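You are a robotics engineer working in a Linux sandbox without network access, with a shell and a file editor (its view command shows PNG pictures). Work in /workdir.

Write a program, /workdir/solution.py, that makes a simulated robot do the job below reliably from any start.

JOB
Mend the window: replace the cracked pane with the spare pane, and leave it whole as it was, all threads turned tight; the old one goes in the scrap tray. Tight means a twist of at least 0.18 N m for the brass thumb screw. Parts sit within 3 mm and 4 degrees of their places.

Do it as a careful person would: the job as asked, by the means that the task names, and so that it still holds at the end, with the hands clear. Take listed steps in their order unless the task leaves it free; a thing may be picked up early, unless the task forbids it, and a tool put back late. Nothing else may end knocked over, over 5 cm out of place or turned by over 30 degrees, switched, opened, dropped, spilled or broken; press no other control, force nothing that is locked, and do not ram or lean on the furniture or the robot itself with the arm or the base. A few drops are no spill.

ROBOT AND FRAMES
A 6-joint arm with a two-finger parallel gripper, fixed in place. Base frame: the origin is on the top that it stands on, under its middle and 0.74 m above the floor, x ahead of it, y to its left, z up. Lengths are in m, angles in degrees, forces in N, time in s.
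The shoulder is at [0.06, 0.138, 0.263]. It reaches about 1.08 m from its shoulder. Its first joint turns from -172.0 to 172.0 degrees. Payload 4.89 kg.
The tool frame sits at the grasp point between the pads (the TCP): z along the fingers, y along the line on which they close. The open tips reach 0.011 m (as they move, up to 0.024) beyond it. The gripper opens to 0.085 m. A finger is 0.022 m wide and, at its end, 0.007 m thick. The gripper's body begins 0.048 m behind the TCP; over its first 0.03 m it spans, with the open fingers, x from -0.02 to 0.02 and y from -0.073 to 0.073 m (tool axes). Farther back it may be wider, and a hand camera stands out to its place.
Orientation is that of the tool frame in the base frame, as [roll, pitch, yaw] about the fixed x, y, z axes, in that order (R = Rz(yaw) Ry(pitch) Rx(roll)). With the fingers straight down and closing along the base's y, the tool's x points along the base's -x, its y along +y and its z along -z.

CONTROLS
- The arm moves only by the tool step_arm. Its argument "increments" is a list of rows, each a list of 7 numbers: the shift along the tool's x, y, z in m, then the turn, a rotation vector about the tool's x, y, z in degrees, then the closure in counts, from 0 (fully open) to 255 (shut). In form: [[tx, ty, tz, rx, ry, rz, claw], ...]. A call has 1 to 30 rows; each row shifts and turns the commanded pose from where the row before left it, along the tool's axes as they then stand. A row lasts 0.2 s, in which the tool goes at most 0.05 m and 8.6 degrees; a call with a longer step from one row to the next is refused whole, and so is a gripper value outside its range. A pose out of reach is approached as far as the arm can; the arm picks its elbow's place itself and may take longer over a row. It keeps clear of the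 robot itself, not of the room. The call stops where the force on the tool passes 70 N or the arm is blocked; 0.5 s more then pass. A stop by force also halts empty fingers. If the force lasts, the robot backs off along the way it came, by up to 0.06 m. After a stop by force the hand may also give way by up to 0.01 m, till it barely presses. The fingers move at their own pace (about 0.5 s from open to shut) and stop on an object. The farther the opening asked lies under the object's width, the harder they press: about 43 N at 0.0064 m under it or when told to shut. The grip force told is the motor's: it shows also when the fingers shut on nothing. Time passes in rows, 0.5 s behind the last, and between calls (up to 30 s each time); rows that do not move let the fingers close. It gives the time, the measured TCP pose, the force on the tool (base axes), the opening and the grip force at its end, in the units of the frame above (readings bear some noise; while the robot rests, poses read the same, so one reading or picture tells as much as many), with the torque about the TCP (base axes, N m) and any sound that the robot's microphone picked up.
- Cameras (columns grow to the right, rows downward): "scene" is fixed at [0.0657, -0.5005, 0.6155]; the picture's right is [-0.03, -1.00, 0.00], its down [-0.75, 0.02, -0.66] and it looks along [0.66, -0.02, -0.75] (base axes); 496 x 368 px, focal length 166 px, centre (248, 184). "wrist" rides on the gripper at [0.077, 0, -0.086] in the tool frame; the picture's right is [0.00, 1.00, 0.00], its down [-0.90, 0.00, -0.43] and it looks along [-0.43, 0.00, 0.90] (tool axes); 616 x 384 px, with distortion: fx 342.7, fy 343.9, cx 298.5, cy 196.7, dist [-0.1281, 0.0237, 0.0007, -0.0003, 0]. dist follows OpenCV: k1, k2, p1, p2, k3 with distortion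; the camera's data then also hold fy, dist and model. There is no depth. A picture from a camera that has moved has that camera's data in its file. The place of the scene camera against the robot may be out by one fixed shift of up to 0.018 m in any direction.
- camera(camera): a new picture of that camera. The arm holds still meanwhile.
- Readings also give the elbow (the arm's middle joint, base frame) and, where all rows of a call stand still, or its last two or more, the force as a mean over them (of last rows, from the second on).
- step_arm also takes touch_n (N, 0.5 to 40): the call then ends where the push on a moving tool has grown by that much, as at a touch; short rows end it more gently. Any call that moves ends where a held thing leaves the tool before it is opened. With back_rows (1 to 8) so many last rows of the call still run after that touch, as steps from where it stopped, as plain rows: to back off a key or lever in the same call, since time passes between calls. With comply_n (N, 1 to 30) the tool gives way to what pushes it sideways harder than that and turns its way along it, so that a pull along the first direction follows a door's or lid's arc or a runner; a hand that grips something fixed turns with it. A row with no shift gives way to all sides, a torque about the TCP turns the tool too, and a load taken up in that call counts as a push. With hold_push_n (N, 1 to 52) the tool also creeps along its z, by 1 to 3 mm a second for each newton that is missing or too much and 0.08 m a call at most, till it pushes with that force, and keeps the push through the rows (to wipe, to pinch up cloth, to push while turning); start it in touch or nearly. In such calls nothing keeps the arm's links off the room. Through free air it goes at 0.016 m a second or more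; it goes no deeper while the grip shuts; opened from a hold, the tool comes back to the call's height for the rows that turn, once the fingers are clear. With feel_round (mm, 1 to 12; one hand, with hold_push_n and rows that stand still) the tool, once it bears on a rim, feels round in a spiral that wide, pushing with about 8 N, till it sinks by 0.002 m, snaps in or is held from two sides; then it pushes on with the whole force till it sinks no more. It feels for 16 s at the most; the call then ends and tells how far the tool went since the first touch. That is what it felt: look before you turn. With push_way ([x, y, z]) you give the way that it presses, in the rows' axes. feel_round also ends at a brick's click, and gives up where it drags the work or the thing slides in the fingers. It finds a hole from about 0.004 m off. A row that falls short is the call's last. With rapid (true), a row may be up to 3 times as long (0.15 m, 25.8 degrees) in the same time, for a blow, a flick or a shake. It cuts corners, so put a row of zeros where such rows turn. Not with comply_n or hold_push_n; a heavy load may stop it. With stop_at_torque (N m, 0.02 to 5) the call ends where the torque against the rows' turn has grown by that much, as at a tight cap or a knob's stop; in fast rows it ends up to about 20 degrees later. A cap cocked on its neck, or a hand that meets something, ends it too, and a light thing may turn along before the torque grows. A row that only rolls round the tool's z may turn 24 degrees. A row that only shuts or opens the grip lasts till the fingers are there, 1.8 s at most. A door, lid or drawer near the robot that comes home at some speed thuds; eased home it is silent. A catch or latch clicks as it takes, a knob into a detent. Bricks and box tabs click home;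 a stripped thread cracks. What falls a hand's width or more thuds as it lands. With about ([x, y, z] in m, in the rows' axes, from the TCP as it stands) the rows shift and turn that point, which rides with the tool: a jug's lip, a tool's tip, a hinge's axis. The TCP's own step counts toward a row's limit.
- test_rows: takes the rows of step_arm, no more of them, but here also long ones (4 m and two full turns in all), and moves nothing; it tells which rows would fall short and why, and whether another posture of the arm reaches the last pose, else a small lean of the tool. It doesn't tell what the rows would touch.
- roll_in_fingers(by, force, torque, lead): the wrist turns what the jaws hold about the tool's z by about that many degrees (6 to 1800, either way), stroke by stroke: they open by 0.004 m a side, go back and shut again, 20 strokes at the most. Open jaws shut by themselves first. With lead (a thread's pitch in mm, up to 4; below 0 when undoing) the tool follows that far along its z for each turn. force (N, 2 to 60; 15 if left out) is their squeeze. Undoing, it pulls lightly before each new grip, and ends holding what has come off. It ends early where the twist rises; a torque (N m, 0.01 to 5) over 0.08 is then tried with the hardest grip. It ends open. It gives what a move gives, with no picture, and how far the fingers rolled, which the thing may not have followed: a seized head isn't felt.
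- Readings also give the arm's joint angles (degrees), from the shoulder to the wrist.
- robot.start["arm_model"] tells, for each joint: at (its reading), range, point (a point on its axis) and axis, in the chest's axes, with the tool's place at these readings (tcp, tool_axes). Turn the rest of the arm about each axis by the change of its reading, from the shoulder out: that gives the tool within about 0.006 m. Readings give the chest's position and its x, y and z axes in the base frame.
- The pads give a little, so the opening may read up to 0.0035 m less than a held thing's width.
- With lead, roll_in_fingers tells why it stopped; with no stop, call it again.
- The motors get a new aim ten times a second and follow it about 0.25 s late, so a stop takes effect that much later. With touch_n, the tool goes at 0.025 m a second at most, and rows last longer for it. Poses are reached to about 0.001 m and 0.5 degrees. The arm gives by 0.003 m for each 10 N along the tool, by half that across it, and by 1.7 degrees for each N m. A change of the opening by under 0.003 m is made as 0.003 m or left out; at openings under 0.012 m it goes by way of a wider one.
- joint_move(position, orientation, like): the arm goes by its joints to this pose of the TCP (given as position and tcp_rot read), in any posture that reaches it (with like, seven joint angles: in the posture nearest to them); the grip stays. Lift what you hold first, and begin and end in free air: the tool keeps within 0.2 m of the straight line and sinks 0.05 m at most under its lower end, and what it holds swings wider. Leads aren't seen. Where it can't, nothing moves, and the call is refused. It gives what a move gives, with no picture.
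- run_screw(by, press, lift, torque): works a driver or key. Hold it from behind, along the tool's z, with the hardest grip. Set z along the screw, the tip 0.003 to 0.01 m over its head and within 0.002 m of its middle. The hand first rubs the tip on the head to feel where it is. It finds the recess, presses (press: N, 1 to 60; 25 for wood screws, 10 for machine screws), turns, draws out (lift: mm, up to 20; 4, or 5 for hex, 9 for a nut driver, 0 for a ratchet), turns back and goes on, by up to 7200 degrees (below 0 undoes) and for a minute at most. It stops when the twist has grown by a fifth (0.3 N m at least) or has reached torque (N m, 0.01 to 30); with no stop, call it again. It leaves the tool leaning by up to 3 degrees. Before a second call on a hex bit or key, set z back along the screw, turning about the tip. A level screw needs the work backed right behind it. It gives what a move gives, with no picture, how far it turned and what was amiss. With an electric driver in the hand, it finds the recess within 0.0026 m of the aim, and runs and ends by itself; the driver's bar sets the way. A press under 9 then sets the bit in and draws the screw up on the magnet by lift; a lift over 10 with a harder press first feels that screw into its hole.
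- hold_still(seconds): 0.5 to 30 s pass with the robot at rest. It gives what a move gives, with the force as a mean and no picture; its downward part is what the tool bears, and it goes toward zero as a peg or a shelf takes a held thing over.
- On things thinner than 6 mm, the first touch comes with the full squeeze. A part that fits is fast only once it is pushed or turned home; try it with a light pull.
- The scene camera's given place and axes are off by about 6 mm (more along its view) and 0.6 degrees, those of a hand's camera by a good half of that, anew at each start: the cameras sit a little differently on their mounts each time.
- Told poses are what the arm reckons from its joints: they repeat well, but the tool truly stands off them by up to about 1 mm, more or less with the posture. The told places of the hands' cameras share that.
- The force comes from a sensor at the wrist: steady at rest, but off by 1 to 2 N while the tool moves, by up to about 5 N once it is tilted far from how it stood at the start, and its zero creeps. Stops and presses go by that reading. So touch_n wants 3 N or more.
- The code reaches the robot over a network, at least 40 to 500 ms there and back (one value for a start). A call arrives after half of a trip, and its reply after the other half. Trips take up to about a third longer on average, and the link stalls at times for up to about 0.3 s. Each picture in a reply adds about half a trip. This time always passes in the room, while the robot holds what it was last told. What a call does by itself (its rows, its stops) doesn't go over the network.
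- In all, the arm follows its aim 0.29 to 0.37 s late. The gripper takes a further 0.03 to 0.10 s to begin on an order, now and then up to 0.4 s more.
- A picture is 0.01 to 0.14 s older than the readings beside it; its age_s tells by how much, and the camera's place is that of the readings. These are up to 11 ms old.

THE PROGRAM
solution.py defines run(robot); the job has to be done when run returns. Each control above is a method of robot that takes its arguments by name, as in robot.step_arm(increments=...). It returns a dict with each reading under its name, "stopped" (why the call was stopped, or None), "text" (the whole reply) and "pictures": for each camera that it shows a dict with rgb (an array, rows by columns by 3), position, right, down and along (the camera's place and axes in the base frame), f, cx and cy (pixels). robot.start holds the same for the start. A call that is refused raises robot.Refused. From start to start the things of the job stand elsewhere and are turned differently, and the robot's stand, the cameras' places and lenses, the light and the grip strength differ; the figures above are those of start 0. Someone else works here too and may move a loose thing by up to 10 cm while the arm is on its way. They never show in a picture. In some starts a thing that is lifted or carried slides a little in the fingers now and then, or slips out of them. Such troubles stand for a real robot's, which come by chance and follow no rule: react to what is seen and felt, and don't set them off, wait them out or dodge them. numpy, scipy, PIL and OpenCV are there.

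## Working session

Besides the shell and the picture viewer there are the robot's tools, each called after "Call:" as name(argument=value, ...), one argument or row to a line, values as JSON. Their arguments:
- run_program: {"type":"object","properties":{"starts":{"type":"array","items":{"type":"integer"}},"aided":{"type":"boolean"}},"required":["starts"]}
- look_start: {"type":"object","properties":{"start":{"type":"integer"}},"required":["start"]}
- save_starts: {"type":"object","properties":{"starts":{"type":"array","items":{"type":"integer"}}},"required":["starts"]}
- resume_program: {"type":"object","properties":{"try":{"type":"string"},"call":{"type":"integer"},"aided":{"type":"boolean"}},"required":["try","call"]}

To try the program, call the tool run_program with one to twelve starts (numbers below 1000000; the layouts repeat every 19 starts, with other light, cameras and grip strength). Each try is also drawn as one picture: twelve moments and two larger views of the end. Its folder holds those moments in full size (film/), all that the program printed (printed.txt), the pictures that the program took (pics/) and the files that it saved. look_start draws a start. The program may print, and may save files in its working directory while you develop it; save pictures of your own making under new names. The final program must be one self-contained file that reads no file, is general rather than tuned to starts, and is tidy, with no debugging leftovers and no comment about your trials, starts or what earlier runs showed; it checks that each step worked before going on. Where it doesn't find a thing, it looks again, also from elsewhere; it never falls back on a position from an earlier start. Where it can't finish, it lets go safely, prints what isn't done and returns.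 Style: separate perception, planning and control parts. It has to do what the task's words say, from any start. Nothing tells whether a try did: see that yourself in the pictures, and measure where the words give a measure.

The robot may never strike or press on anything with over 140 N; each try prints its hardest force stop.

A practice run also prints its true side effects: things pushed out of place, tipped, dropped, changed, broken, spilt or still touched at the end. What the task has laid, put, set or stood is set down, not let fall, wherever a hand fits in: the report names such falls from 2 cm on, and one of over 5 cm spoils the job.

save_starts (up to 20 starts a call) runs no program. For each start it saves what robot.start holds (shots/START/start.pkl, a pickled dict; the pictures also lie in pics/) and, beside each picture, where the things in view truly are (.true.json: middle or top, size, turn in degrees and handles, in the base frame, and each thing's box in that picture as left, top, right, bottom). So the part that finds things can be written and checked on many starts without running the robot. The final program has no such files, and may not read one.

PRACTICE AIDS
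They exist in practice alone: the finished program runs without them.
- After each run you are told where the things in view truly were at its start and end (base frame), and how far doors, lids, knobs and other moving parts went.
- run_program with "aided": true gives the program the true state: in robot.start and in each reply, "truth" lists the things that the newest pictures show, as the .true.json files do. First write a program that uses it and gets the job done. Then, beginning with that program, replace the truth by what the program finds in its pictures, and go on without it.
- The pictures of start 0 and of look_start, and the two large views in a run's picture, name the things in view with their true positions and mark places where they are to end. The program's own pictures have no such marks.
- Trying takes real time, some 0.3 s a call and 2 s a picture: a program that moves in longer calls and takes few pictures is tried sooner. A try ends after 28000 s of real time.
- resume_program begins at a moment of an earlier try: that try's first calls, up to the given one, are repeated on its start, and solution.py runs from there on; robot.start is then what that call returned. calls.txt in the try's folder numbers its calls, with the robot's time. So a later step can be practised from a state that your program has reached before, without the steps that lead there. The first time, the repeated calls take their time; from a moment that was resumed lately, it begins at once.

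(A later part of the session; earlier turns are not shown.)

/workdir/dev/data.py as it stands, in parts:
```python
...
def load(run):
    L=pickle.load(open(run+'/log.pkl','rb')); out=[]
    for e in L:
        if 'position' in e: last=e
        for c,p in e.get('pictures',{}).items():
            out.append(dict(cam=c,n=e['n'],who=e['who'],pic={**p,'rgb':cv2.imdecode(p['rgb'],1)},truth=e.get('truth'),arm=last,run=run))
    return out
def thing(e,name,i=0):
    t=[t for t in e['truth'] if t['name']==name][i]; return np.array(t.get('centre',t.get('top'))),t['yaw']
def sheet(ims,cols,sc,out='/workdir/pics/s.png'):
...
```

```bash
cd /workdir; cat dev/log.py dev/data.py dev/inhand.py dev/sheet.py
```

```text
# ---- development logging ----
import pickle as _pk, sys as _sys, traceback as _tb
class _Logged:
    def __init__(s, robot):
        s._r = robot; s.start = robot.start; s.Refused = robot.Refused; s.log = []; s.truth = robot.start.get('truth', []); s.n = 0
        s._add('start', {}, robot.start, 'start')
    def _add(s, name, k, d, who):
        e = {a: b for a, b in d.items() if a not in ('pictures', 'arm_model')}
        e.update(n=s.n, call=name, who=who, args={a: (b if a != 'increments' else len(b)) for a, b in k.items()})
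        if d.get('pictures'):
            e['pictures'] = {c: {**p, 'rgb': cv2.imencode('.png', np.ascontiguousarray(p['rgb']))[1]} for c, p in d['pictures'].items()}
        s.log.append(e); s.n += 1
    def __getattr__(s, name):
        f = getattr(s._r, name)
        def g(**k):
            d = f(**k); s.truth = d.get('truth', s.truth)
            who = '>'.join(x.name for x in _tb.extract_stack()[:-1] if x.filename == g.__code__.co_filename and x.name != 'run')
            s._add(name, k, d, who)
            return d
        return g
_run = run
def run(robot):
    r = _Logged(robot)
    try:
        _run(r)
    finally:
        _pk.dump(r.log, open('log.pkl', 'wb'))
import pickle,cv2,numpy as np,glob
def load(run):
    L=pickle.load(open(run+'/log.pkl','rb')); out=[]
    for e in L:
        if 'position' in e: last=e
        for c,p in e.get('pictures',{}).items():
            out.append(dict(cam=c,n=e['n'],who=e['who'],pic={**p,'rgb':cv2.imdecode(p['rgb'],1)},truth=e.get('truth'),arm=last,run=run))
    return out
def thing(e,name,i=0):
    t=[t for t in e['truth'] if t['name']==name][i]; return np.array(t.get('centre',t.get('top'))),t['yaw']
def sheet(ims,cols,sc,out='/workdir/pics/s.png'):
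    r=[]
    for im,tag in ims:
        im=cv2.resize(np.ascontiguousarray(im),(int(616*sc),int(384*sc)),interpolation=cv2.INTER_AREA if sc<1 else cv2.INTER_CUBIC)
        if im.ndim==2: im=np.dstack([im]*3)
        cv2.putText(im,str(tag),(3,12),0,0.4,(255,255,0),1); r.append(im)
    while len(r)%cols: r.append(r[0]*0)
    cv2.imwrite(out,np.vstack([np.hstack(r[i:i+cols]) for i in range(0,len(r),cols)])[:,:,::-1])
import pickle,sys,numpy as np,glob
from scipy.spatial.transform import Rotation as Rot
for f in sys.argv[1:]:
    L=pickle.load(open(f+'/log.pkl','rb')); print('==',f); prev={}; pw={}
    for e in L:
        if 'position' in e: last=e
        else: continue
        R=Rot.from_euler('xyz',e['tcp_rot'],degrees=True).as_matrix(); p=np.array(e['position'])
        ex=[l for l in e['text'].split('\n') if not l.startswith(('clock','position','tcp_rot','force','ft_torque','finger_gap','gripper_force','joint','elbow','chest','mean f','hardest','stops so')) and 'as much as was asked' not in l and 'by the amount asked' not in l]
        if ex: print('  ',e['n'],ex)
        for t in e.get('truth',[]):
            n=t['name']; c=np.array(t.get('centre',t.get('top')))
            if 'screw' in n and 'block' not in n: continue
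            loc=R.T@(c-p)
            if e['gripper_force']>8 and e['finger_gap']>0.002 and abs(loc[1])<0.006 and abs(loc[0])<0.04 and abs(loc[2])<0.1 and 'holder' not in n:
                if n not in prev or np.abs(loc-prev[n]).max()>0.0013:
                    (n in prev) and print('  ',e['n'],e['clock'],n,'was',np.round(prev[n]*1000,1),'inhand',np.round(loc*1000,1),'tilt',t.get('tilt'),'z',p[2],t['foot_top_z'],'grip',e['gripper_force']); prev[n]=loc
                pw.pop(n,None)
            else:
                if n in prev and n!='cracked pane' and np.abs(loc-prev[n]).max()>0.003: print('  ',e['n'],'LEFT',n,c,t['yaw'],t.get('tilt'),'tcp',p)
                prev.pop(n,None)
                if n in pw and np.abs(c-pw[n]).max()>0.0025 and n!='cracked pane': print('  ',e['n'],e['clock'],'MOVED',n,pw[n],c,t['yaw'],t.get('tilt'),'tcp',p)
                pw[n]=c
import sys,cv2,numpy as np
# sheet.py out cols scale files...
out,cols,sc=sys.argv[1],int(sys.argv[2]),float(sys.argv[3])
ims=[]
for f in sys.argv[4:]:
    im=cv2.imread(f); im=cv2.resize(im,(int(616*sc),int(384*sc)),interpolation=cv2.INTER_CUBIC if sc>1 else cv2.INTER_AREA)
    p=f.split('/'); cv2.putText(im,(p[-3] if len(p)>2 else '')+' '+p[-1][:-4],(3,14),0,0.45,(0,255,255),1); ims.append(im)
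while len(ims)%cols: ims.append(ims[0]*0)
cv2.imwrite(out,np.vstack([np.hstack(ims[i:i+cols]) for i in range(0,len(ims),cols)]))
```

```bash
cd /workdir; cat > /tmp/a.py <<'E'
import sys; sys.path.insert(0,'dev')
from data import *
import pickle
ims=[]
for s in range(19):
    d=pickle.load(open(f'shots/{s}/start.pkl','rb'))
    ims.append((d['pictures']['scene']['rgb'],s))
sheet(ims,4,0.75)
print({k:(v if k!='rgb' else v.shape) for k,v in d['pictures']['wrist'].items()})
print({k:(v if k!='rgb' else v.shape) for k,v in d['pictures']['scene'].items()})
print(d['arm_model']); print(d.keys())
E
python3 /tmp/a.py
```

```text
{'position': array([-0.0696, -0.5656,  0.4949]), 'right': array([ 0.0016,  1.    , -0.002 ]), 'down': array([ 9.027e-01, -5.000e-04,  4.303e-01]), 'along': array([ 0.4303, -0.0025, -0.9027]), 'f': 342.7, 'cx': 298.5, 'cy': 196.7, 'fy': 343.9, 'dist': array([-0.1281,  0.0237,  0.0007, -0.0003,  0.    ]), 'model': 'radial', 'age_s': 0.016, 'rgb': (384, 616, 3)}
{'position': array([ 0.0457, -0.6497,  0.7699]), 'right': array([0.0694, 0.9976, 0.    ]), 'down': array([ 0.9805, -0.0683, -0.1844]), 'along': array([-0.184 ,  0.0128, -0.9828]), 'f': 212.0, 'cx': 248.0, 'cy': 184.0, 'age_s': 0.113, 'rgb': (368, 496, 3)}
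{'at': [-108.98, 8.32, 0.0, 86.54, 94.96, 89.95, -108.92], 'range': [[-170.0, 170.0], [-95.0, 112.0], [0.0, 0.0], [2.0, 164.0], [-66.0, 273.0], [-170.0, 170.0], [-175.0, 175.0]], 'point': [[0.06, 0.0, 0.0], [0.1905, -0.0449, 0.0], [0.1905, -0.0449, 0.0], [0.0466, -0.0605, 0.4206], [-0.0804, -0.4298, 0.3873], [0.0397, -0.4711, 0.3873], [0.0072, -0.5659, 0.2874]], 'axis': [[0.0, 0.0, 1.0], [0.9456, -0.3252, 0.0], [0.0, 0.0, 0.0], [0.9456, -0.3252, 0.0], [-0.9456, 0.3252, 0.0], [0.3252, 0.9456, -0.0016], [0.0002, -0.0017, -1.0]], 'slides': [False, False, False, False, False, False, False], 'tcp': [0.0072, -0.5661, 0.1454], 'tool_axes': [[-1.0, 0.0011, -0.0002], [0.0011, 1.0, -0.0017], [0.0002, -0.0017, -1.0]]}
dict_keys(['stopped', 'text', 'clock', 'position', 'tcp_rot', 'force', 'ft_torque', 'finger_gap', 'gripper_force', 'joint angles', 'elbow', 'chest position', 'chest axes', 'pictures', 'arm_model'])
```

View /workdir/pics/s.png

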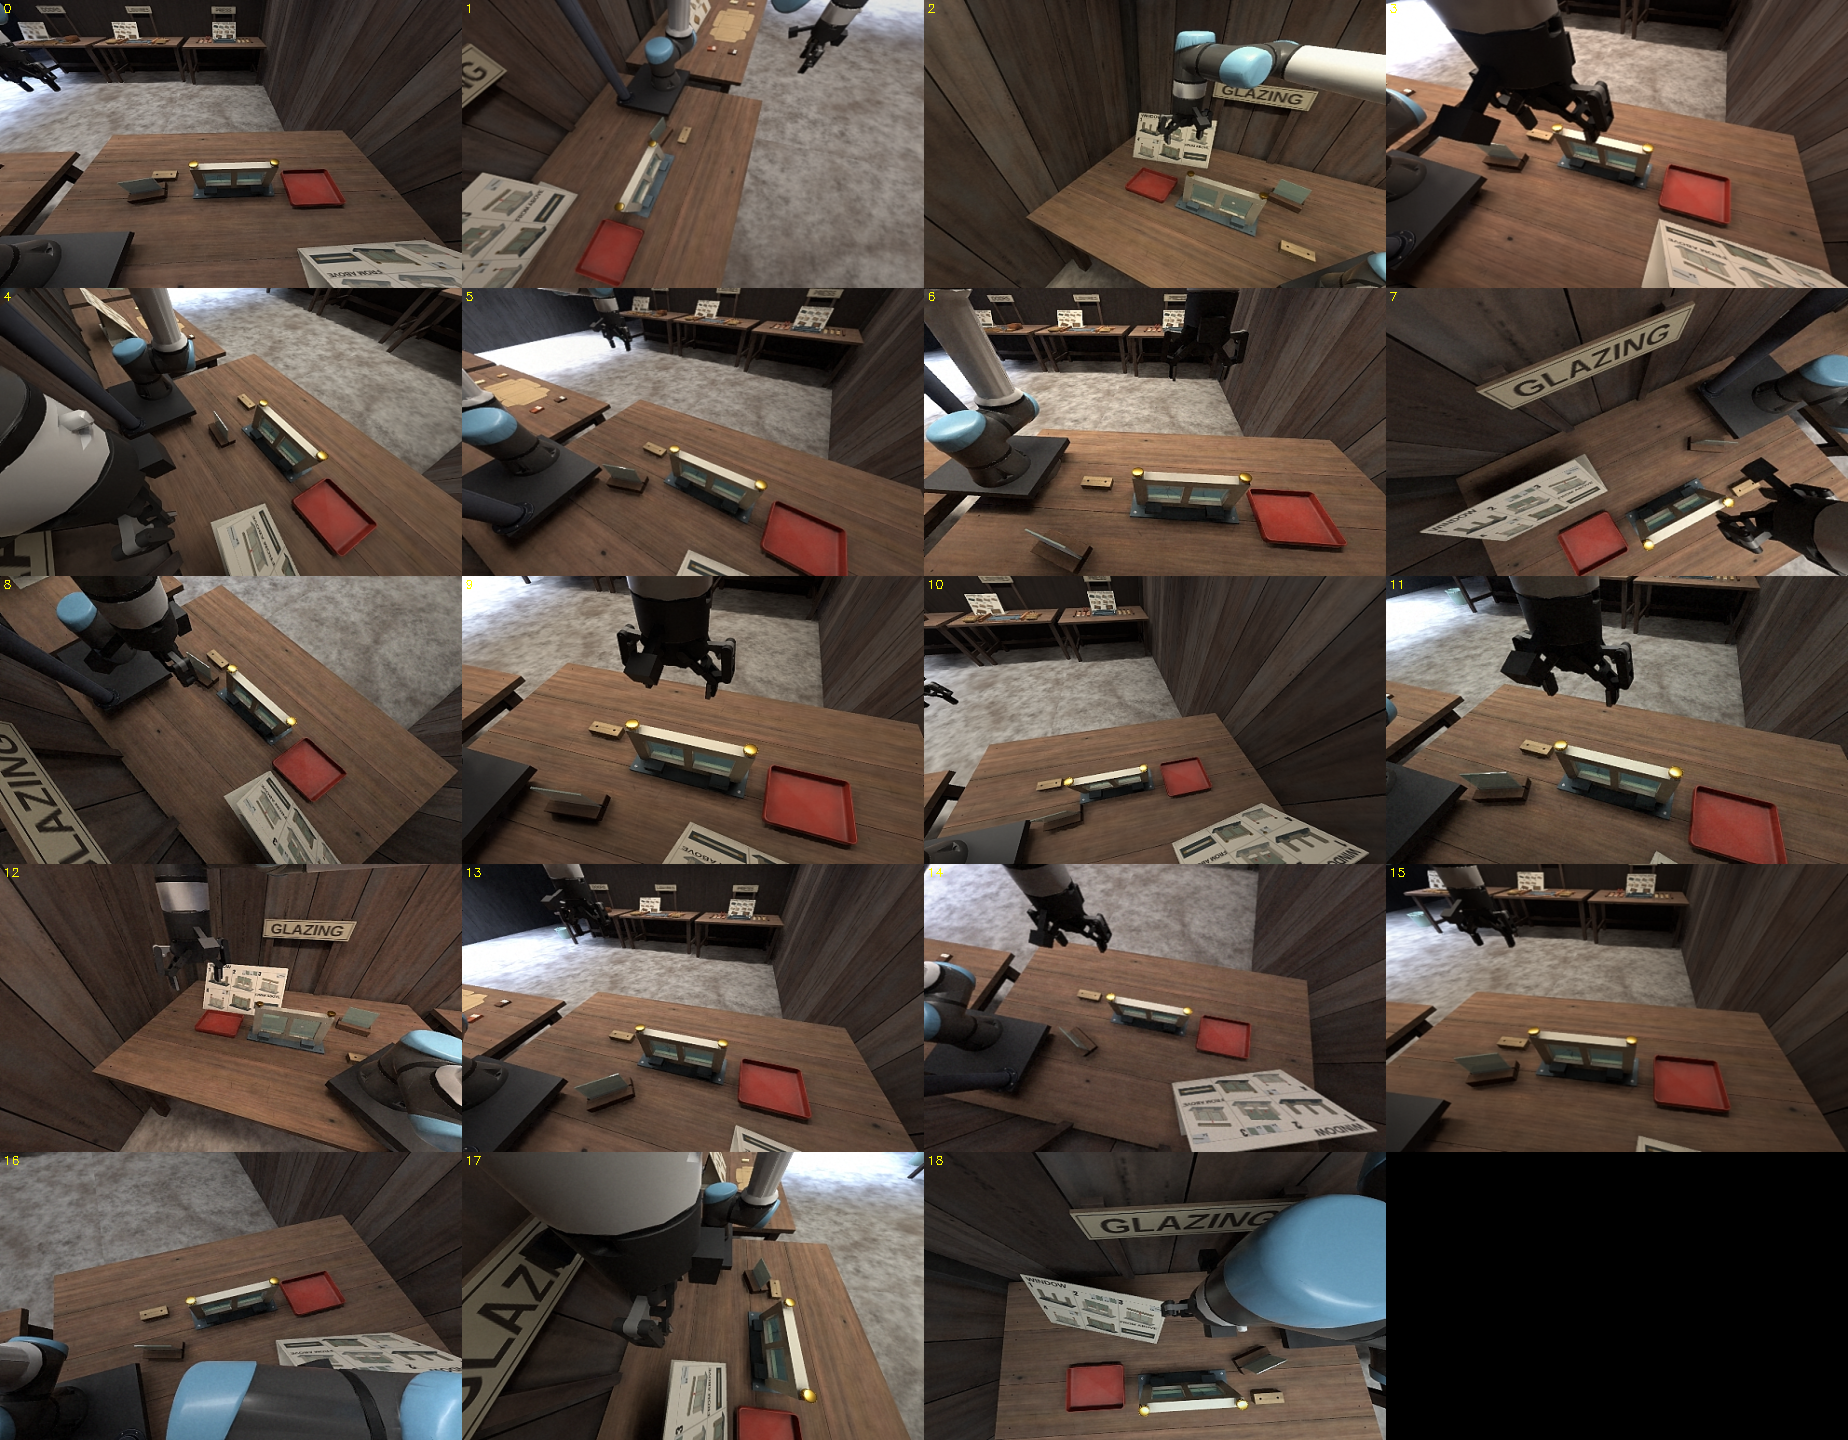

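```bash
cd /workdir; cat > /tmp/a.py <<'E'
import sys; sys.path.insert(0,'dev')
from data import *
E=load('runs/011_start5')
sheet([(e['pic']['rgb'],i) for i,e in enumerate(E)],6,0.53)
E
python3 /tmp/a.py
```

```text
(no output)
```

View /workdir/pics/s.png

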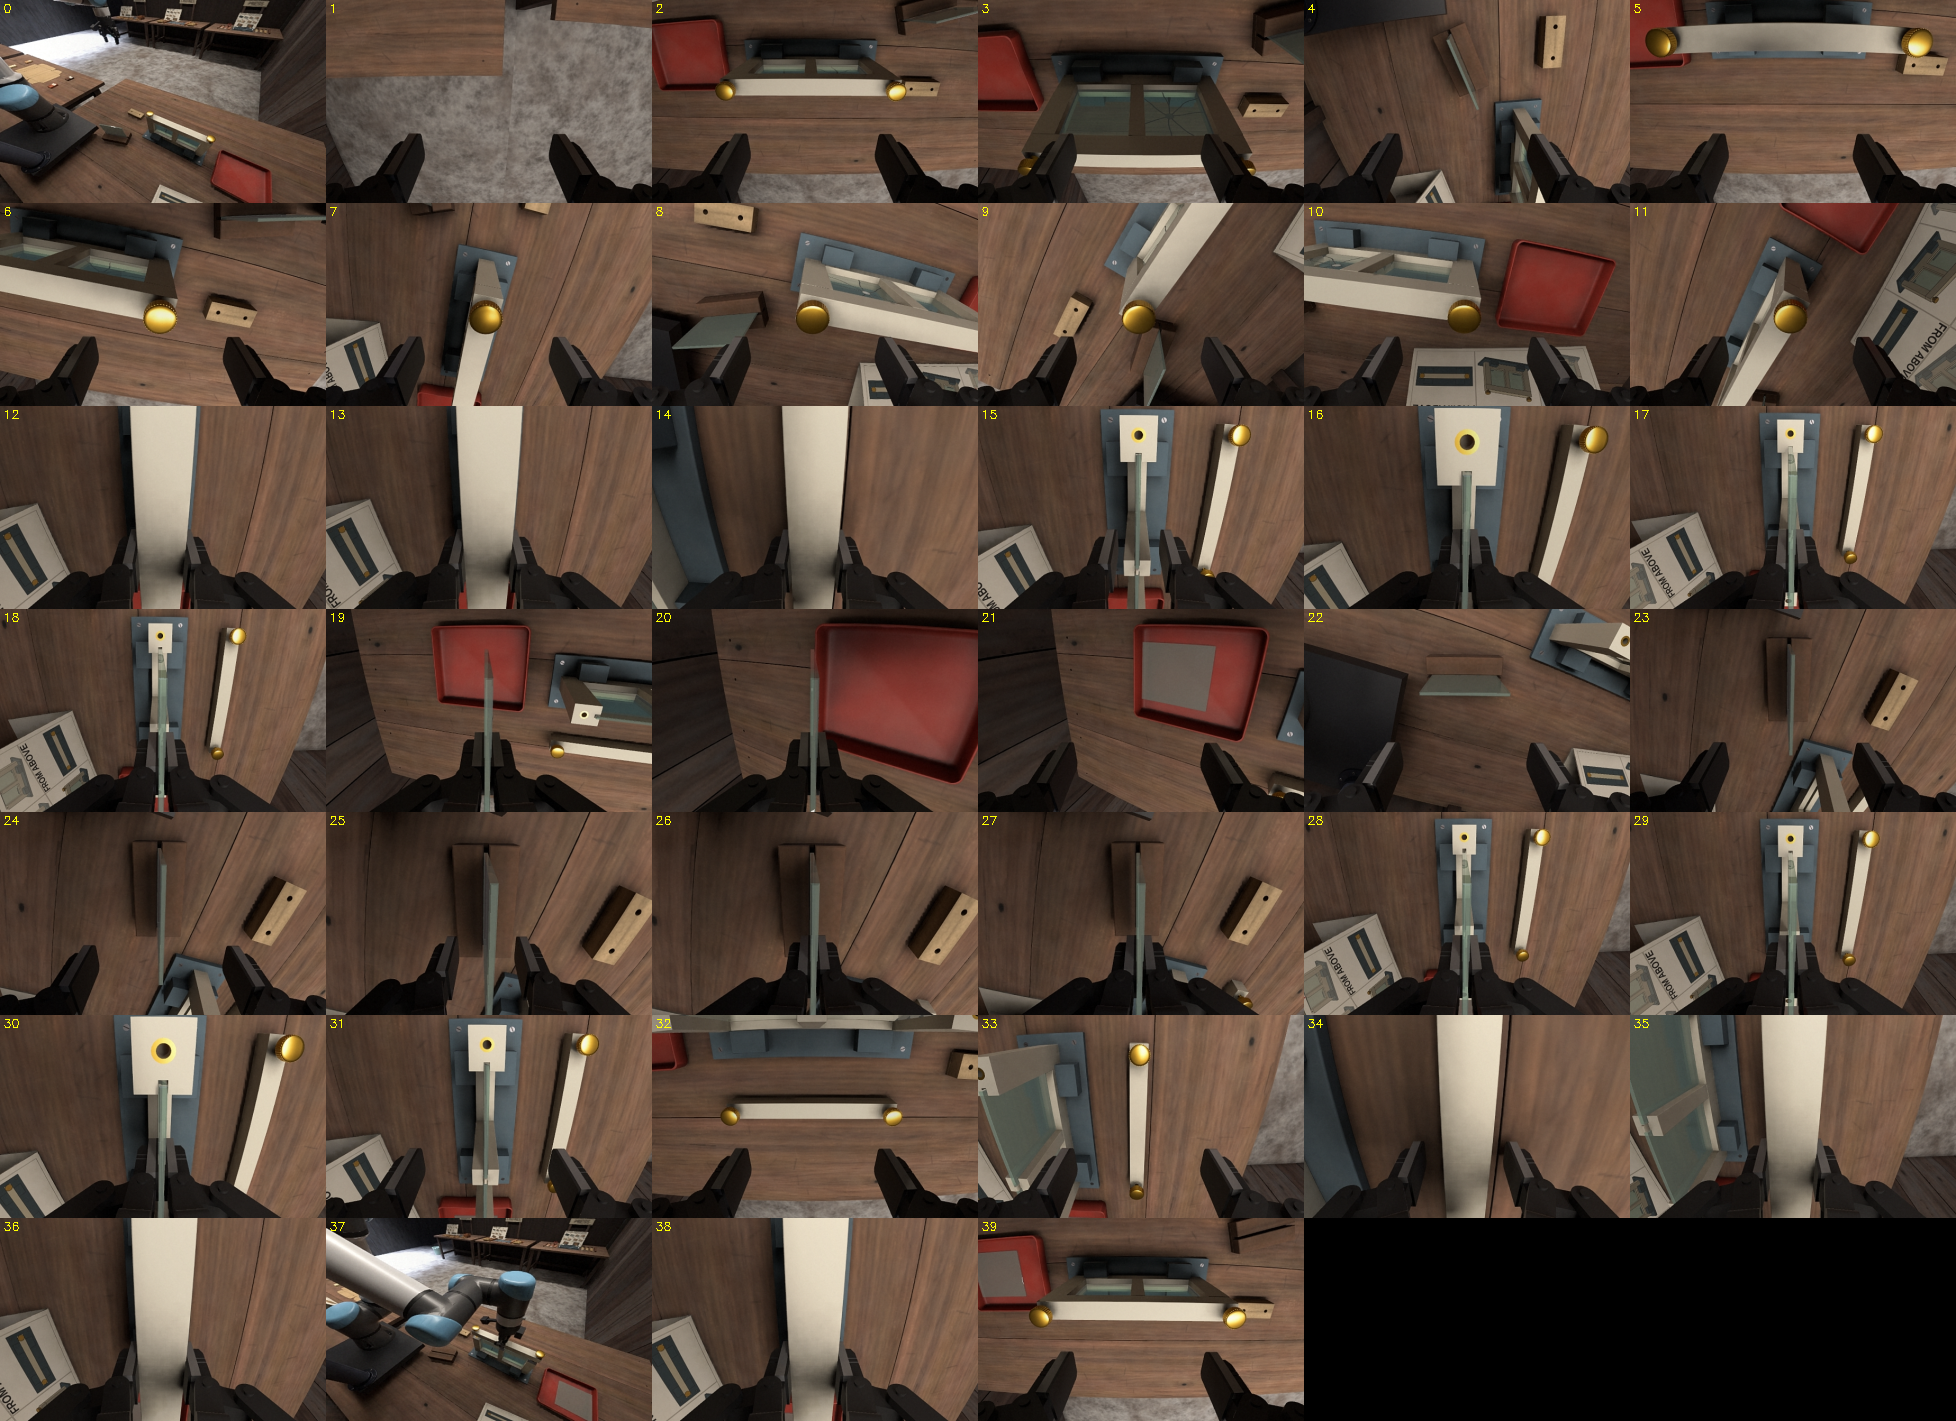

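```bash
cd /workdir; cat > /tmp/a.py <<'E'
import sys; sys.path.insert(0,'dev')
from data import *
def proj(p,X):
    R=np.array([p['right'],p['down'],p['along']]); K=np.array([[p['f'],0,p['cx']],[0,p.get('fy',p['f']),p['cy']],[0,0,1]])
    return cv2.projectPoints((np.atleast_2d(X)-p['position'])@R.T,np.zeros(3),np.zeros(3),K,np.array(p.get('dist',np.zeros(5)),float))[0][:,0]
rows=[]
for r in ['runs/011_start5','runs/010_start2','runs/011_start12','runs/012_start17','runs/012_start25']:
    E=load(r); row=[]
    if not rows: print(E[2]['truth'])
    for i in (2,5,6,7,8,9,32,33):
        e=E[i]; best=None
        for t in e['truth']:
            if 'thumb' in t['name']:
                q=proj(e['pic'],np.array(t.get('centre',t.get('top')))+[0,0,0.02])[0]
                if best is None or np.hypot(*(q-[300,190]))<np.hypot(*(best-[300,190])): best=q
        row.append(cv2.resize(cv2.getRectSubPix(e['pic']['rgb'],(90,90),tuple(map(float,best))),None,fx=2.6,fy=2.6,interpolation=cv2.INTER_CUBIC))
    rows.append(np.hstack(row))
cv2.imwrite('pics/s.png',np.vstack(rows)[:,:,::-1])
E
python3 /tmp/a.py
```

```text
[{'name': 'glass pane', 'centre': [0.289, -0.629, 0.103], 'size': [0.11, 0.004, 0.128], 'yaw': 90.0, 'tilt': 0, 'foot_top_z': [0.039, 0.167]}, {'name': 'spare pane', 'centre': [0.168, -0.302, 0.076], 'size': [0.11, 0.004, 0.128], 'yaw': 108.0, 'tilt': 1, 'foot_top_z': [0.012, 0.141]}, {'name': 'sash head rail', 'centre': [0.289, -0.569, 0.177], 'size': [0.286, 0.028, 0.03], 'yaw': 90.0, 'tilt': 0, 'foot_top_z': [0.162, 0.192]}, {'name': 'brass thumb screw', 'centre': [0.289, -0.698, 0.184], 'size': [0.028, 0.028, 0.057], 'yaw': 90.0, 'tilt': 0, 'foot_top_z': [0.156, 0.213]}, {'name': 'brass thumb screw', 'centre': [0.289, -0.44, 0.184], 'size': [0.028, 0.028, 0.057],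 'yaw': 90.0, 'tilt': 0, 'foot_top_z': [0.156, 0.213]}, {'name': 'cracked pane', 'centre': [0.289, -0.509, 0.103], 'size': [0.11, 0.004, 0.128], 'yaw': 90.0, 'tilt': 0, 'foot_top_z': [0.039, 0.167]}, {'name': 'tray', 'top': [0.269, -0.879, 0.004], 'size': [0.194, 0.164], 'yaw': 90.0}]Traceback (most recent call last):
  File "/tmp/a.py", line 11, in <module>
    e=E[i]; best=None
      ~^^^
IndexError: list index out of range
```

View /workdir/pics/s.png

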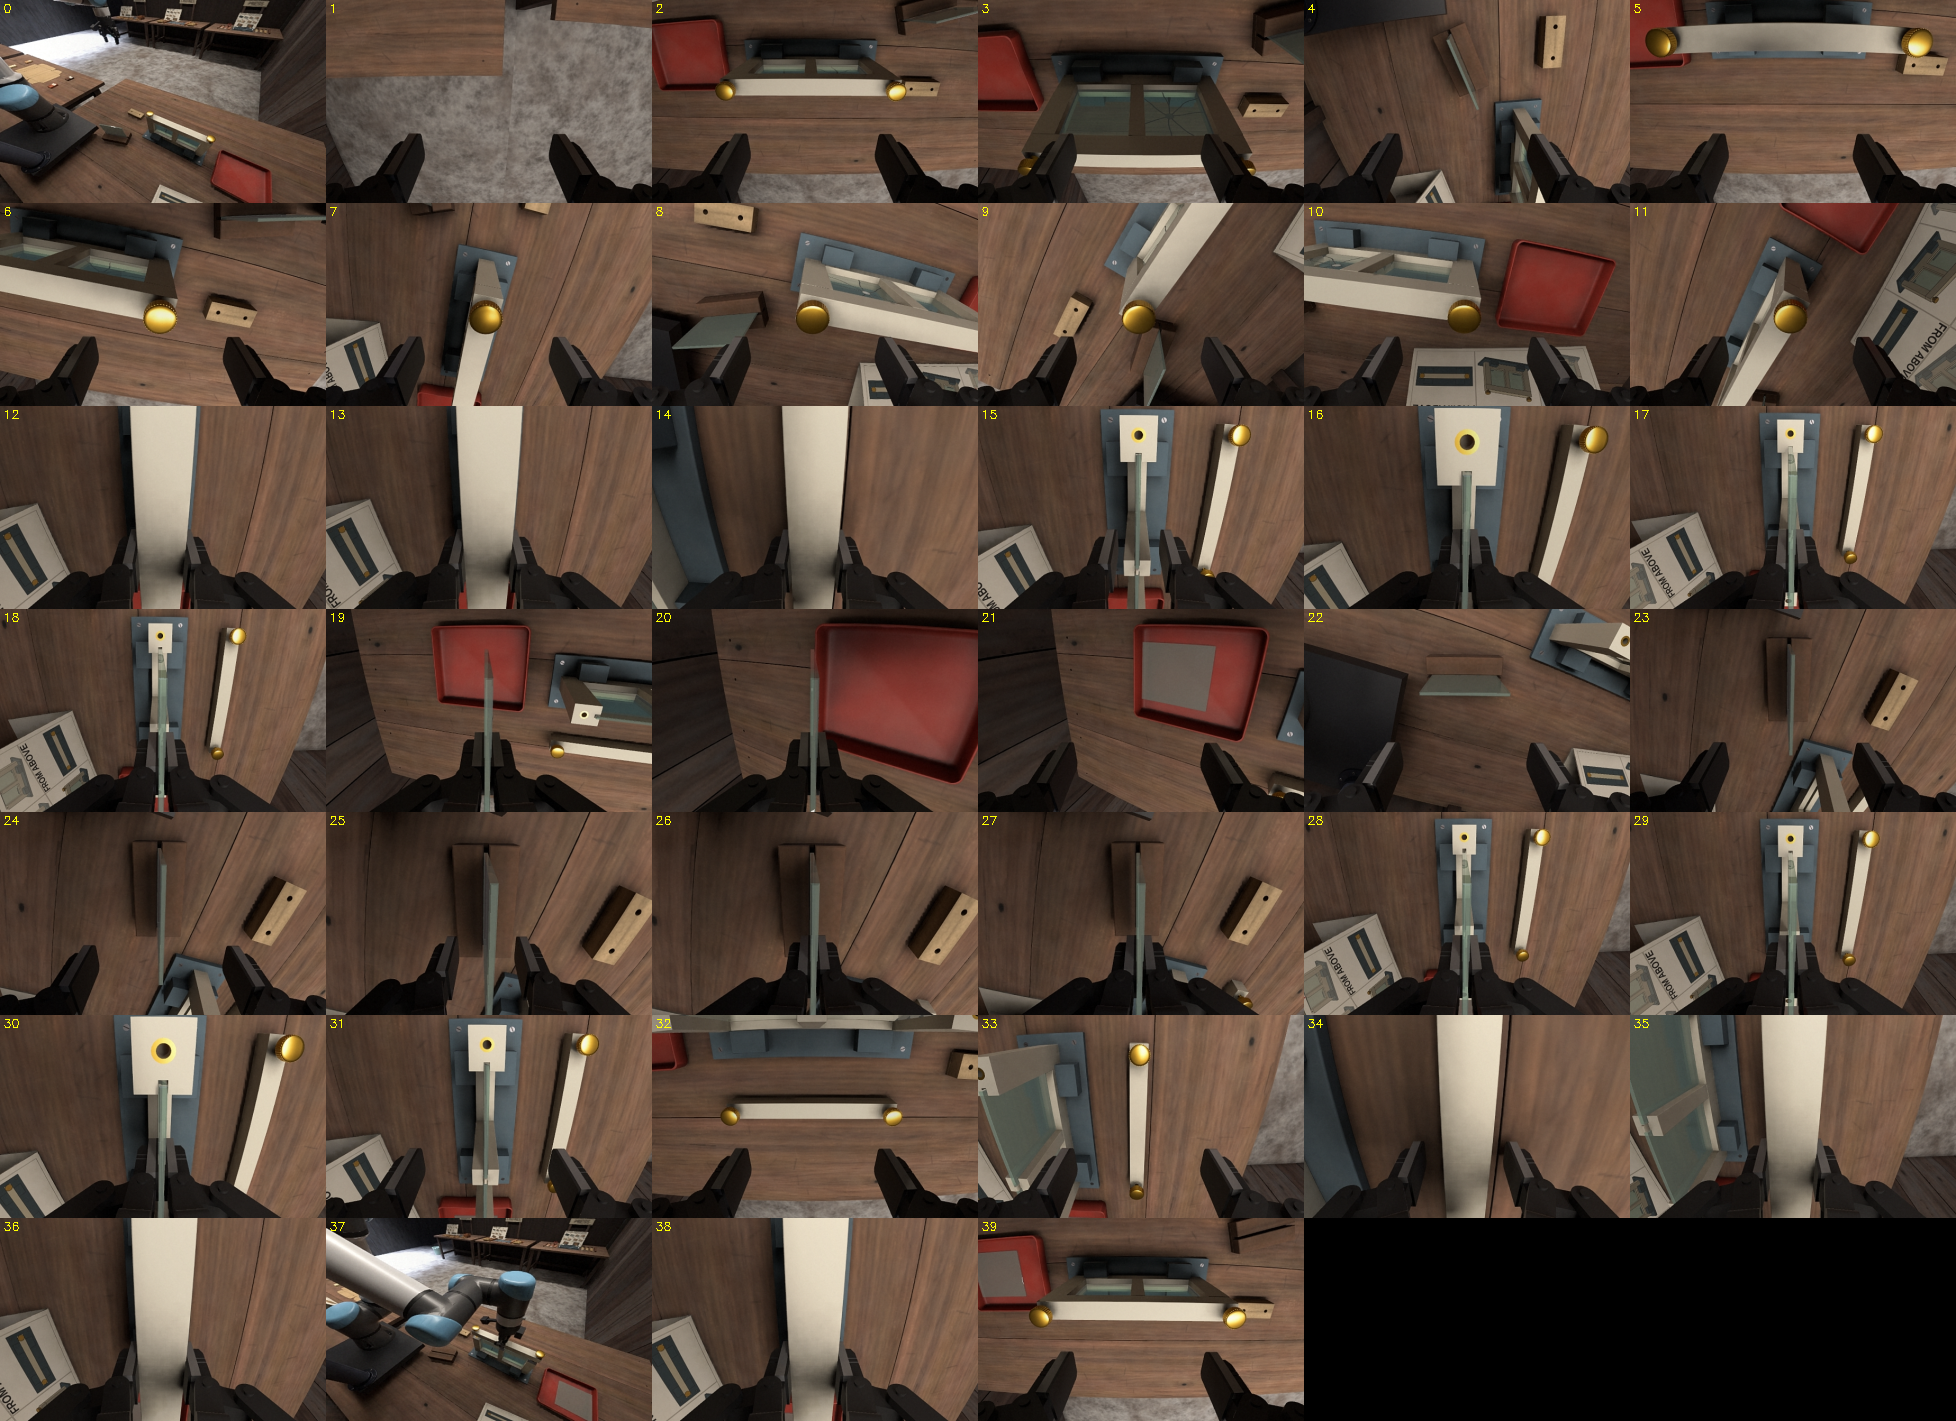

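```bash
cd /workdir; sed -i 's/e=E\[i\]; best=None/e=E[min(i,len(E)-1)]; best=None/; s/if not rows: print.*/print(len(E))/' /tmp/a.py; rm pics/s.png; python3 /tmp/a.py
```

```text
40
40
40
19
40
```

View /workdir/pics/s.png

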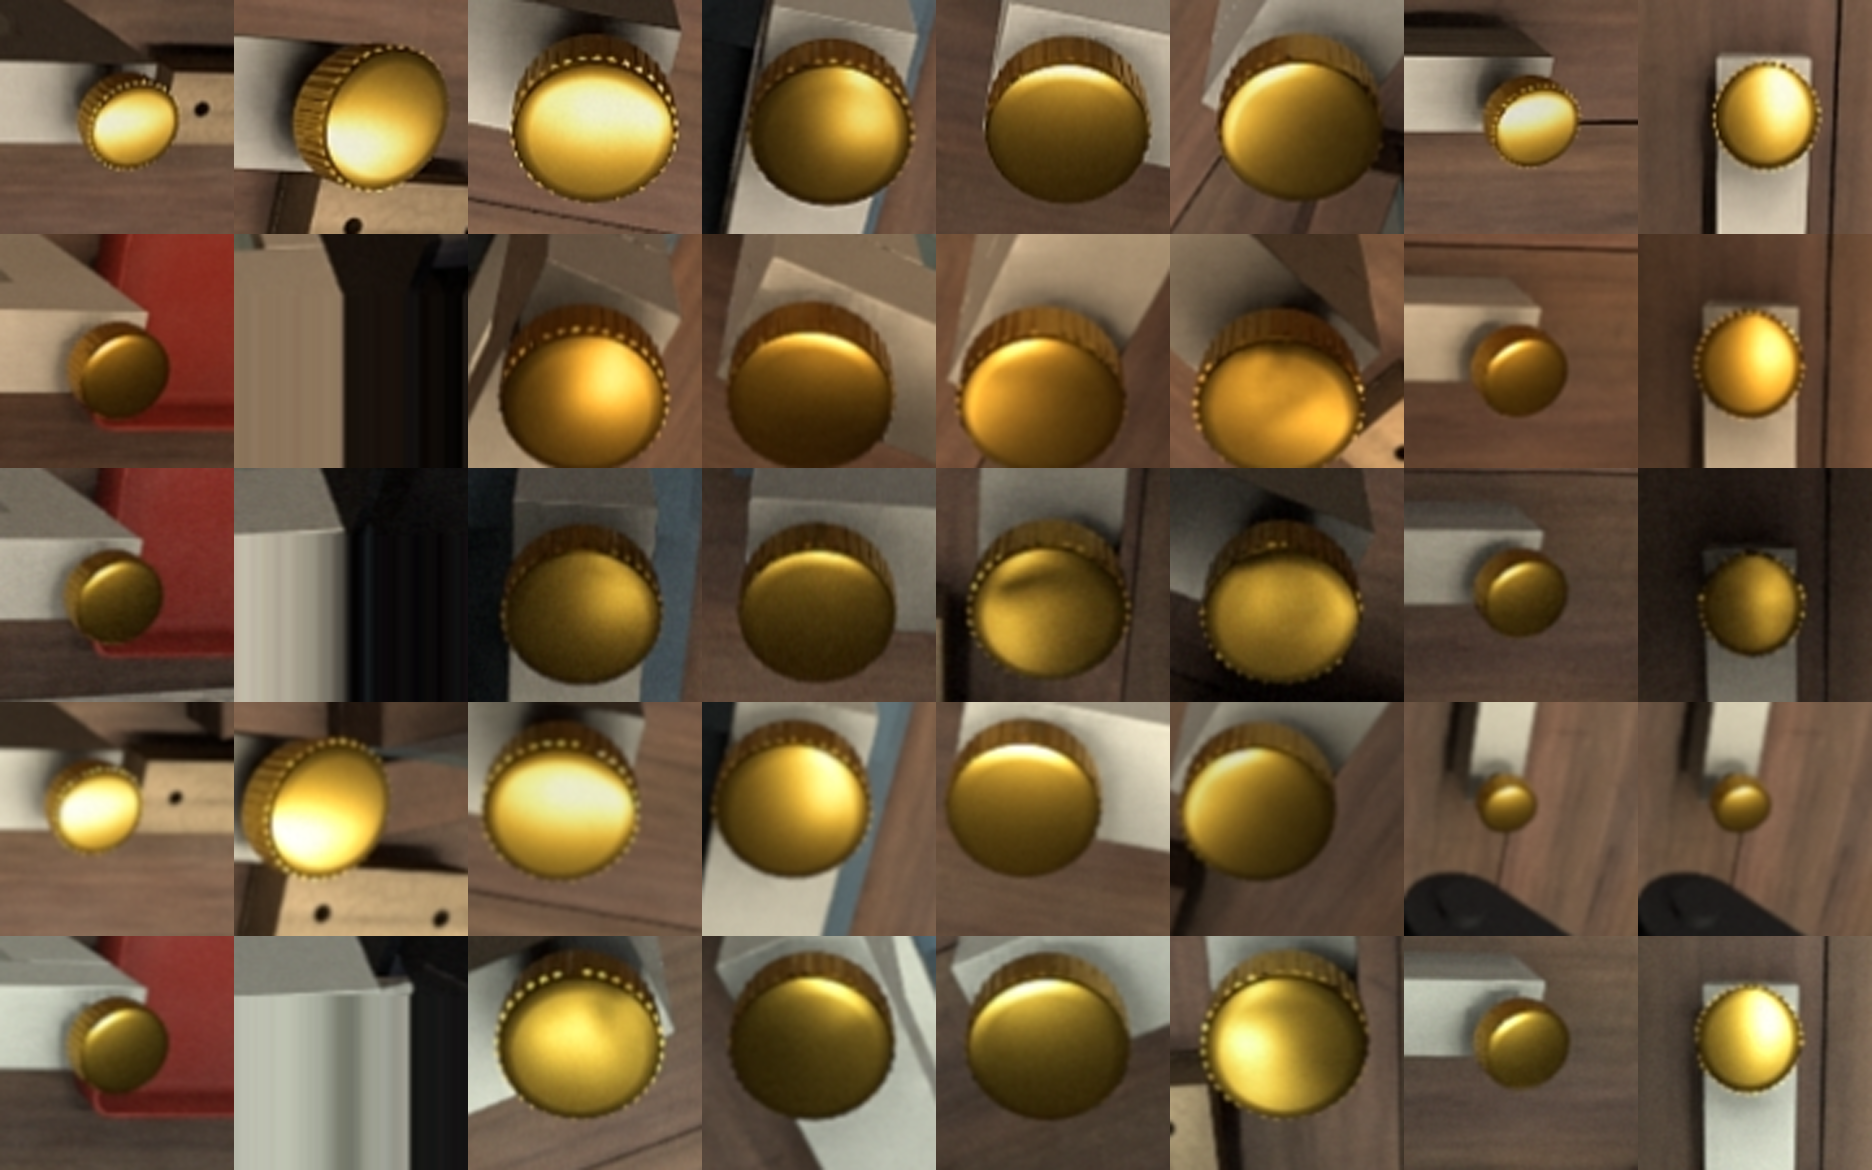

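```bash
cd /workdir; cat >> dev/data.py <<'E'
def proj(p,X):
    R=np.array([p['right'],p['down'],p['along']]); K=np.array([[p['f'],0,p['cx']],[0,p.get('fy',p['f']),p['cy']],[0,0,1]])
    return cv2.projectPoints((np.atleast_2d(X)-p['position'])@R.T,np.zeros(3),np.zeros(3),K,np.array(p.get('dist',np.zeros(5)),float))[0][:,0]
OLD=sorted(glob.glob('/workdir/runs/01[012]_*'),key=lambda r:int(r.split('start')[1]))
E
cat > /tmp/a.py <<'E'
import sys; sys.path.insert(0,'dev')
from data import *
np.set_printoptions(precision=2,suppress=True,linewidth=200)
def ch(rgb):
    l=np.log(np.asarray(rgb,float)+6); return np.stack([l[...,0]-l[...,1],l[...,1]-l[...,2],l[...,1]],-1)
def samp(e,X,k=3):
    q=proj(e['pic'],X)[0]; return ch(cv2.getRectSubPix(e['pic']['rgb'],(k,k),tuple(map(float,q))).reshape(-1,3).mean(0))
A=[]
for r in OLD:
    E=load(r); e=E[2]; C,y=thing(e,'sash head rail'); v=np.array([-np.sin(np.radians(y)),np.cos(np.radians(y)),0])
    S,sy=thing(E[4],'spare pane')
    def wood(e):
        c=ch(e['pic']['rgb']).reshape(-1,3); return np.median(c[(c[:,2]>3.7)&(c[:,0]>0.1)&(c[:,0]<0.65)],0)
    row=[wood(e),wood(E[4]),samp(e,C+[0,0,0.015],5),samp(e,thing(e,'tray')[0],9),samp(E[4],S+[0,0,0.06],1),samp(E[0],C+[0,0,0.015],1),wood(E[0])]
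    print(r[-7:],*row); A.append(row)
A=np.array(A); print(A.min(0),A.max(0)); D=A-A[:,2:3]; print(D.min(0),D.max(0)); D=A-A[:,0:1]; print(D.min(0),D.max(0))
E
python3 /tmp/a.py
```

```text
_start1 [0.25 0.19 4.25] [0.25 0.19 4.49] [0.06 0.09 5.34] [0.97 0.17 3.97] [0.22 0.13 3.5 ] [0.05 0.11 5.3 ] [0.26 0.19 4.26]
_start2 [0.34 0.31 4.3 ] [0.34 0.3  4.36] [0.14 0.2  5.19] [1.01 0.28 3.99] [0.07 0.2  4.43] [0.06 0.18 5.17] [0.21 0.21 4.14]
_start3 [0.26 0.21 4.58] [0.26 0.2  4.57] [0.03 0.08 5.43] [0.89 0.15 4.15] [-0.06  0.11  4.88] [0.   0.11 5.56] [0.28 0.2  4.48]
_start4 [0.25 0.23 4.57] [0.25 0.22 4.34] [0.04 0.11 5.43] [0.88 0.17 4.16] [-0.08  0.09  4.55] [0.16 0.21 4.71] [0.24 0.21 4.37]
_start5 [0.27 0.22 4.34] [0.26 0.21 4.37] [0.06 0.11 5.23] [0.92 0.17 3.89] [0.25 0.26 3.43] [0.06 0.12 5.36] [0.25 0.21 4.36]
_start6 [0.2  0.2  4.33] [0.2  0.19 4.49] [-0.    0.1   5.38] [0.87 0.17 4.11] [-0.13  0.07  4.96] [0.08 0.13 5.38] [0.25 0.22 4.36]
_start7 [0.21 0.22 4.57] [0.21 0.21 4.34] [0.01 0.11 5.44] [0.88 0.18 4.13] [-0.01  0.14  4.58] [0.04 0.1  5.48] [0.22 0.18 4.13]
_start8 [0.24 0.21 4.5 ] [0.25 0.21 4.41] [0.04 0.11 5.39] [0.87 0.16 4.14] [-0.04  0.04  4.06] [0.26 0.4  4.16] [0.23 0.2  4.3 ]
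_start9 [0.22 0.22 4.42] [0.22 0.21 4.25] [0.01 0.11 5.3 ] [0.86 0.17 3.99] [-0.01  0.12  4.38] [0.07 0.14 5.42] [0.26 0.24 4.34]
start10 [0.25 0.23 4.42] [0.25 0.23 4.41] [0.05 0.13 5.28] [0.92 0.2  3.85] [-0.08  0.11  4.79] [0.04 0.1  5.31] [0.21 0.17 4.19]
start11 [0.23 0.23 4.61] [0.22 0.22 4.53] [0.02 0.11 5.47] [0.85 0.18 4.2 ] [-0.04  0.12  4.52] [0.03 0.11 5.44] [0.22 0.22 4.39]
start12 [0.24 0.2  4.32] [0.24 0.19 4.19] [0.04 0.11 5.09] [0.91 0.18 4.02] [-0.06  0.11  4.3 ] [0.16 0.2  4.76] [0.25 0.16 4.19]
start13 [0.23 0.13 4.45] [0.23 0.12 4.34] [0.03 0.03 5.32] [0.88 0.08 4.02] [0.12 0.12 4.01] [0.21 0.36 3.76] [0.24 0.18 4.32]
start14 [0.23 0.17 4.42] [0.23 0.17 4.22] [0.03 0.07 5.31] [0.9  0.13 3.99] [-0.07  0.08  4.49] [0.09 0.09 5.23] [0.24 0.15 4.22]
start15 [0.27 0.25 4.42] [0.27 0.25 4.39] [0.07 0.14 5.32] [0.95 0.22 3.95] [-0.04  0.11  4.54] [0.07 0.15 5.26] [0.27 0.24 4.17]
start16 [0.26 0.17 4.47] [0.26 0.17 4.39] [0.05 0.06 5.33] [0.9  0.12 4.04] [0.25 0.2  4.29] [0.02 0.07 5.31] [0.21 0.16 4.28]
start17 [0.24 0.23 4.54] [0.24 0.23 4.6 ] [0.03 0.12 5.41] [0.87 0.18 4.13] [0.25 0.24 4.49] [0.03 0.1  5.46] [0.23 0.21 4.44]
start18 [0.27 0.22 4.62] [0.28 0.22 4.48] [0.07 0.11 5.48] [0.96 0.19 4.15] [0.06 0.16 4.38] [-0.03  0.06  5.43] [0.18 0.15 4.34]
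start19 [0.22 0.19 4.39] [0.22 0.19 4.36] [0.02 0.08 5.27] [0.88 0.14 3.95] [-0.01  0.1   4.54] [0.03 0.08 5.34] [0.22 0.18 4.32]
start20 [0.27 0.21 4.41] [0.27 0.21 4.48] [0.07 0.12 5.47] [0.93 0.18 4.21] [0.   0.11 4.84] [0.08 0.11 5.27] [0.27 0.2  4.25]
start21 [0.24 0.22 4.33] [0.24 0.21 4.3 ] [0.04 0.12 5.25] [0.91 0.19 4.01] [-0.05  0.14  4.45] [0.19 0.13 4.48] [0.15 0.12 4.13]
start25 [0.17 0.17 4.36] [0.17 0.17 4.42] [-0.02  0.08  5.4 ] [0.84 0.14 4.13] [0.07 0.16 4.01] [0.01 0.06 5.18] [0.18 0.17 4.25]
start26 [0.28 0.21 4.43] [0.27 0.2  4.36] [0.07 0.11 5.29] [0.93 0.17 3.97] [-0.02  0.11  4.66] [0.09 0.16 4.77] [0.25 0.21 4.47]
start28 [0.25 0.22 4.42] [0.25 0.21 4.36] [0.05 0.12 5.31] [0.9  0.17 4.  ] [-0.09  0.09  4.8 ] [0.02 0.12 5.3 ] [0.21 0.2  4.26]
start29 [0.21 0.2  4.56] [0.21 0.19 4.43] [0.01 0.1  5.44] [0.86 0.15 4.15] [-0.09  0.06  4.73] [0.01 0.09 5.2 ] [0.21 0.18 4.14]
start31 [0.21 0.22 4.39] [0.21 0.21 4.32] [0.01 0.13 5.16] [0.91 0.2  4.04] [0.2  0.22 3.81] [0.07 0.11 5.16] [0.22 0.19 4.22]
[[ 0.17  0.13  4.25]
 [ 0.17  0.12  4.19]
 [-0.02  0.03  5.09]
 [ 0.84  0.08  3.85]
 [-0.13  0.04  3.43]
 [-0.03  0.06  3.76]
 [ 0.15  0.12  4.13]] [[0.34 0.31 4.62]
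 [0.34 0.3  4.6 ]
 [0.14 0.2  5.48]
 [1.01 0.28 4.21]
 [0.25 0.26 4.96]
 [0.26 0.4  5.56]
 [0.28 0.24 4.48]]
[[ 0.19  0.09 -1.1 ]
 [ 0.19  0.08 -1.09]
 [ 0.    0.    0.  ]
 [ 0.83  0.05 -1.44]
 [-0.14 -0.08 -1.85]
 [-0.09 -0.05 -1.56]
 [ 0.07 -0.01 -1.31]] [[ 0.22  0.13 -0.77]
 [ 0.22  0.13 -0.82]
 [ 0.    0.    0.  ]
 [ 0.91  0.08 -1.07]
 [ 0.22  0.14 -0.42]
 [ 0.22  0.33  0.14]
 [ 0.25  0.15 -0.82]]
[[ 0.    0.    0.  ]
 [-0.   -0.01 -0.23]
 [-0.22 -0.13  0.77]
 [ 0.62 -0.06 -0.57]
 [-0.34 -0.18 -0.91]
 [-0.3  -0.16 -0.69]
 [-0.13 -0.11 -0.45]] [[ 0.    0.    0.  ]
 [ 0.    0.    0.24]
 [-0.19 -0.09  1.1 ]
 [ 0.71 -0.02 -0.19]
 [ 0.01  0.04  0.63]
 [ 0.02  0.23  1.05]
 [ 0.04  0.05  0.04]]
```

```bash
cd /workdir; cat > /tmp/a.py <<'E'
import sys; sys.path.insert(0,'dev')
from data import *
def ramp(x,a,b): return np.clip((x-a)/(b-a),0,1)
ims=[]
for s,i in ((5,4),(5,22),(12,22),(2,22),(25,22),(7,22),(12,0),(13,23)):
    e=load([r for r in OLD if r.endswith('start%d'%s)][0])[i]; rgb=e['pic']['rgb']
    l=np.log(cv2.GaussianBlur(rgb.astype(np.float32),(0,0),0.7)+6); red=l[...,0]-l[...,1]; ye=l[...,1]-l[...,2]; m=(l[...,1]>3.7)&(red>0.1)&(red<0.5)
    red-=np.median(red[m]); ye-=np.median(ye[m])
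    u=lambda x:(x*255).astype(np.uint8)
    ims+=[(rgb,s),(u(ramp(-red,0,0.4)),'-red'),(u(ramp(ye-red,0,0.25)),'green'),(u(ramp(ye,-0.4,0.4)),'ye')]
sheet(ims,4,0.6)
E
python3 /tmp/a.py
```

```text
(no output)
```

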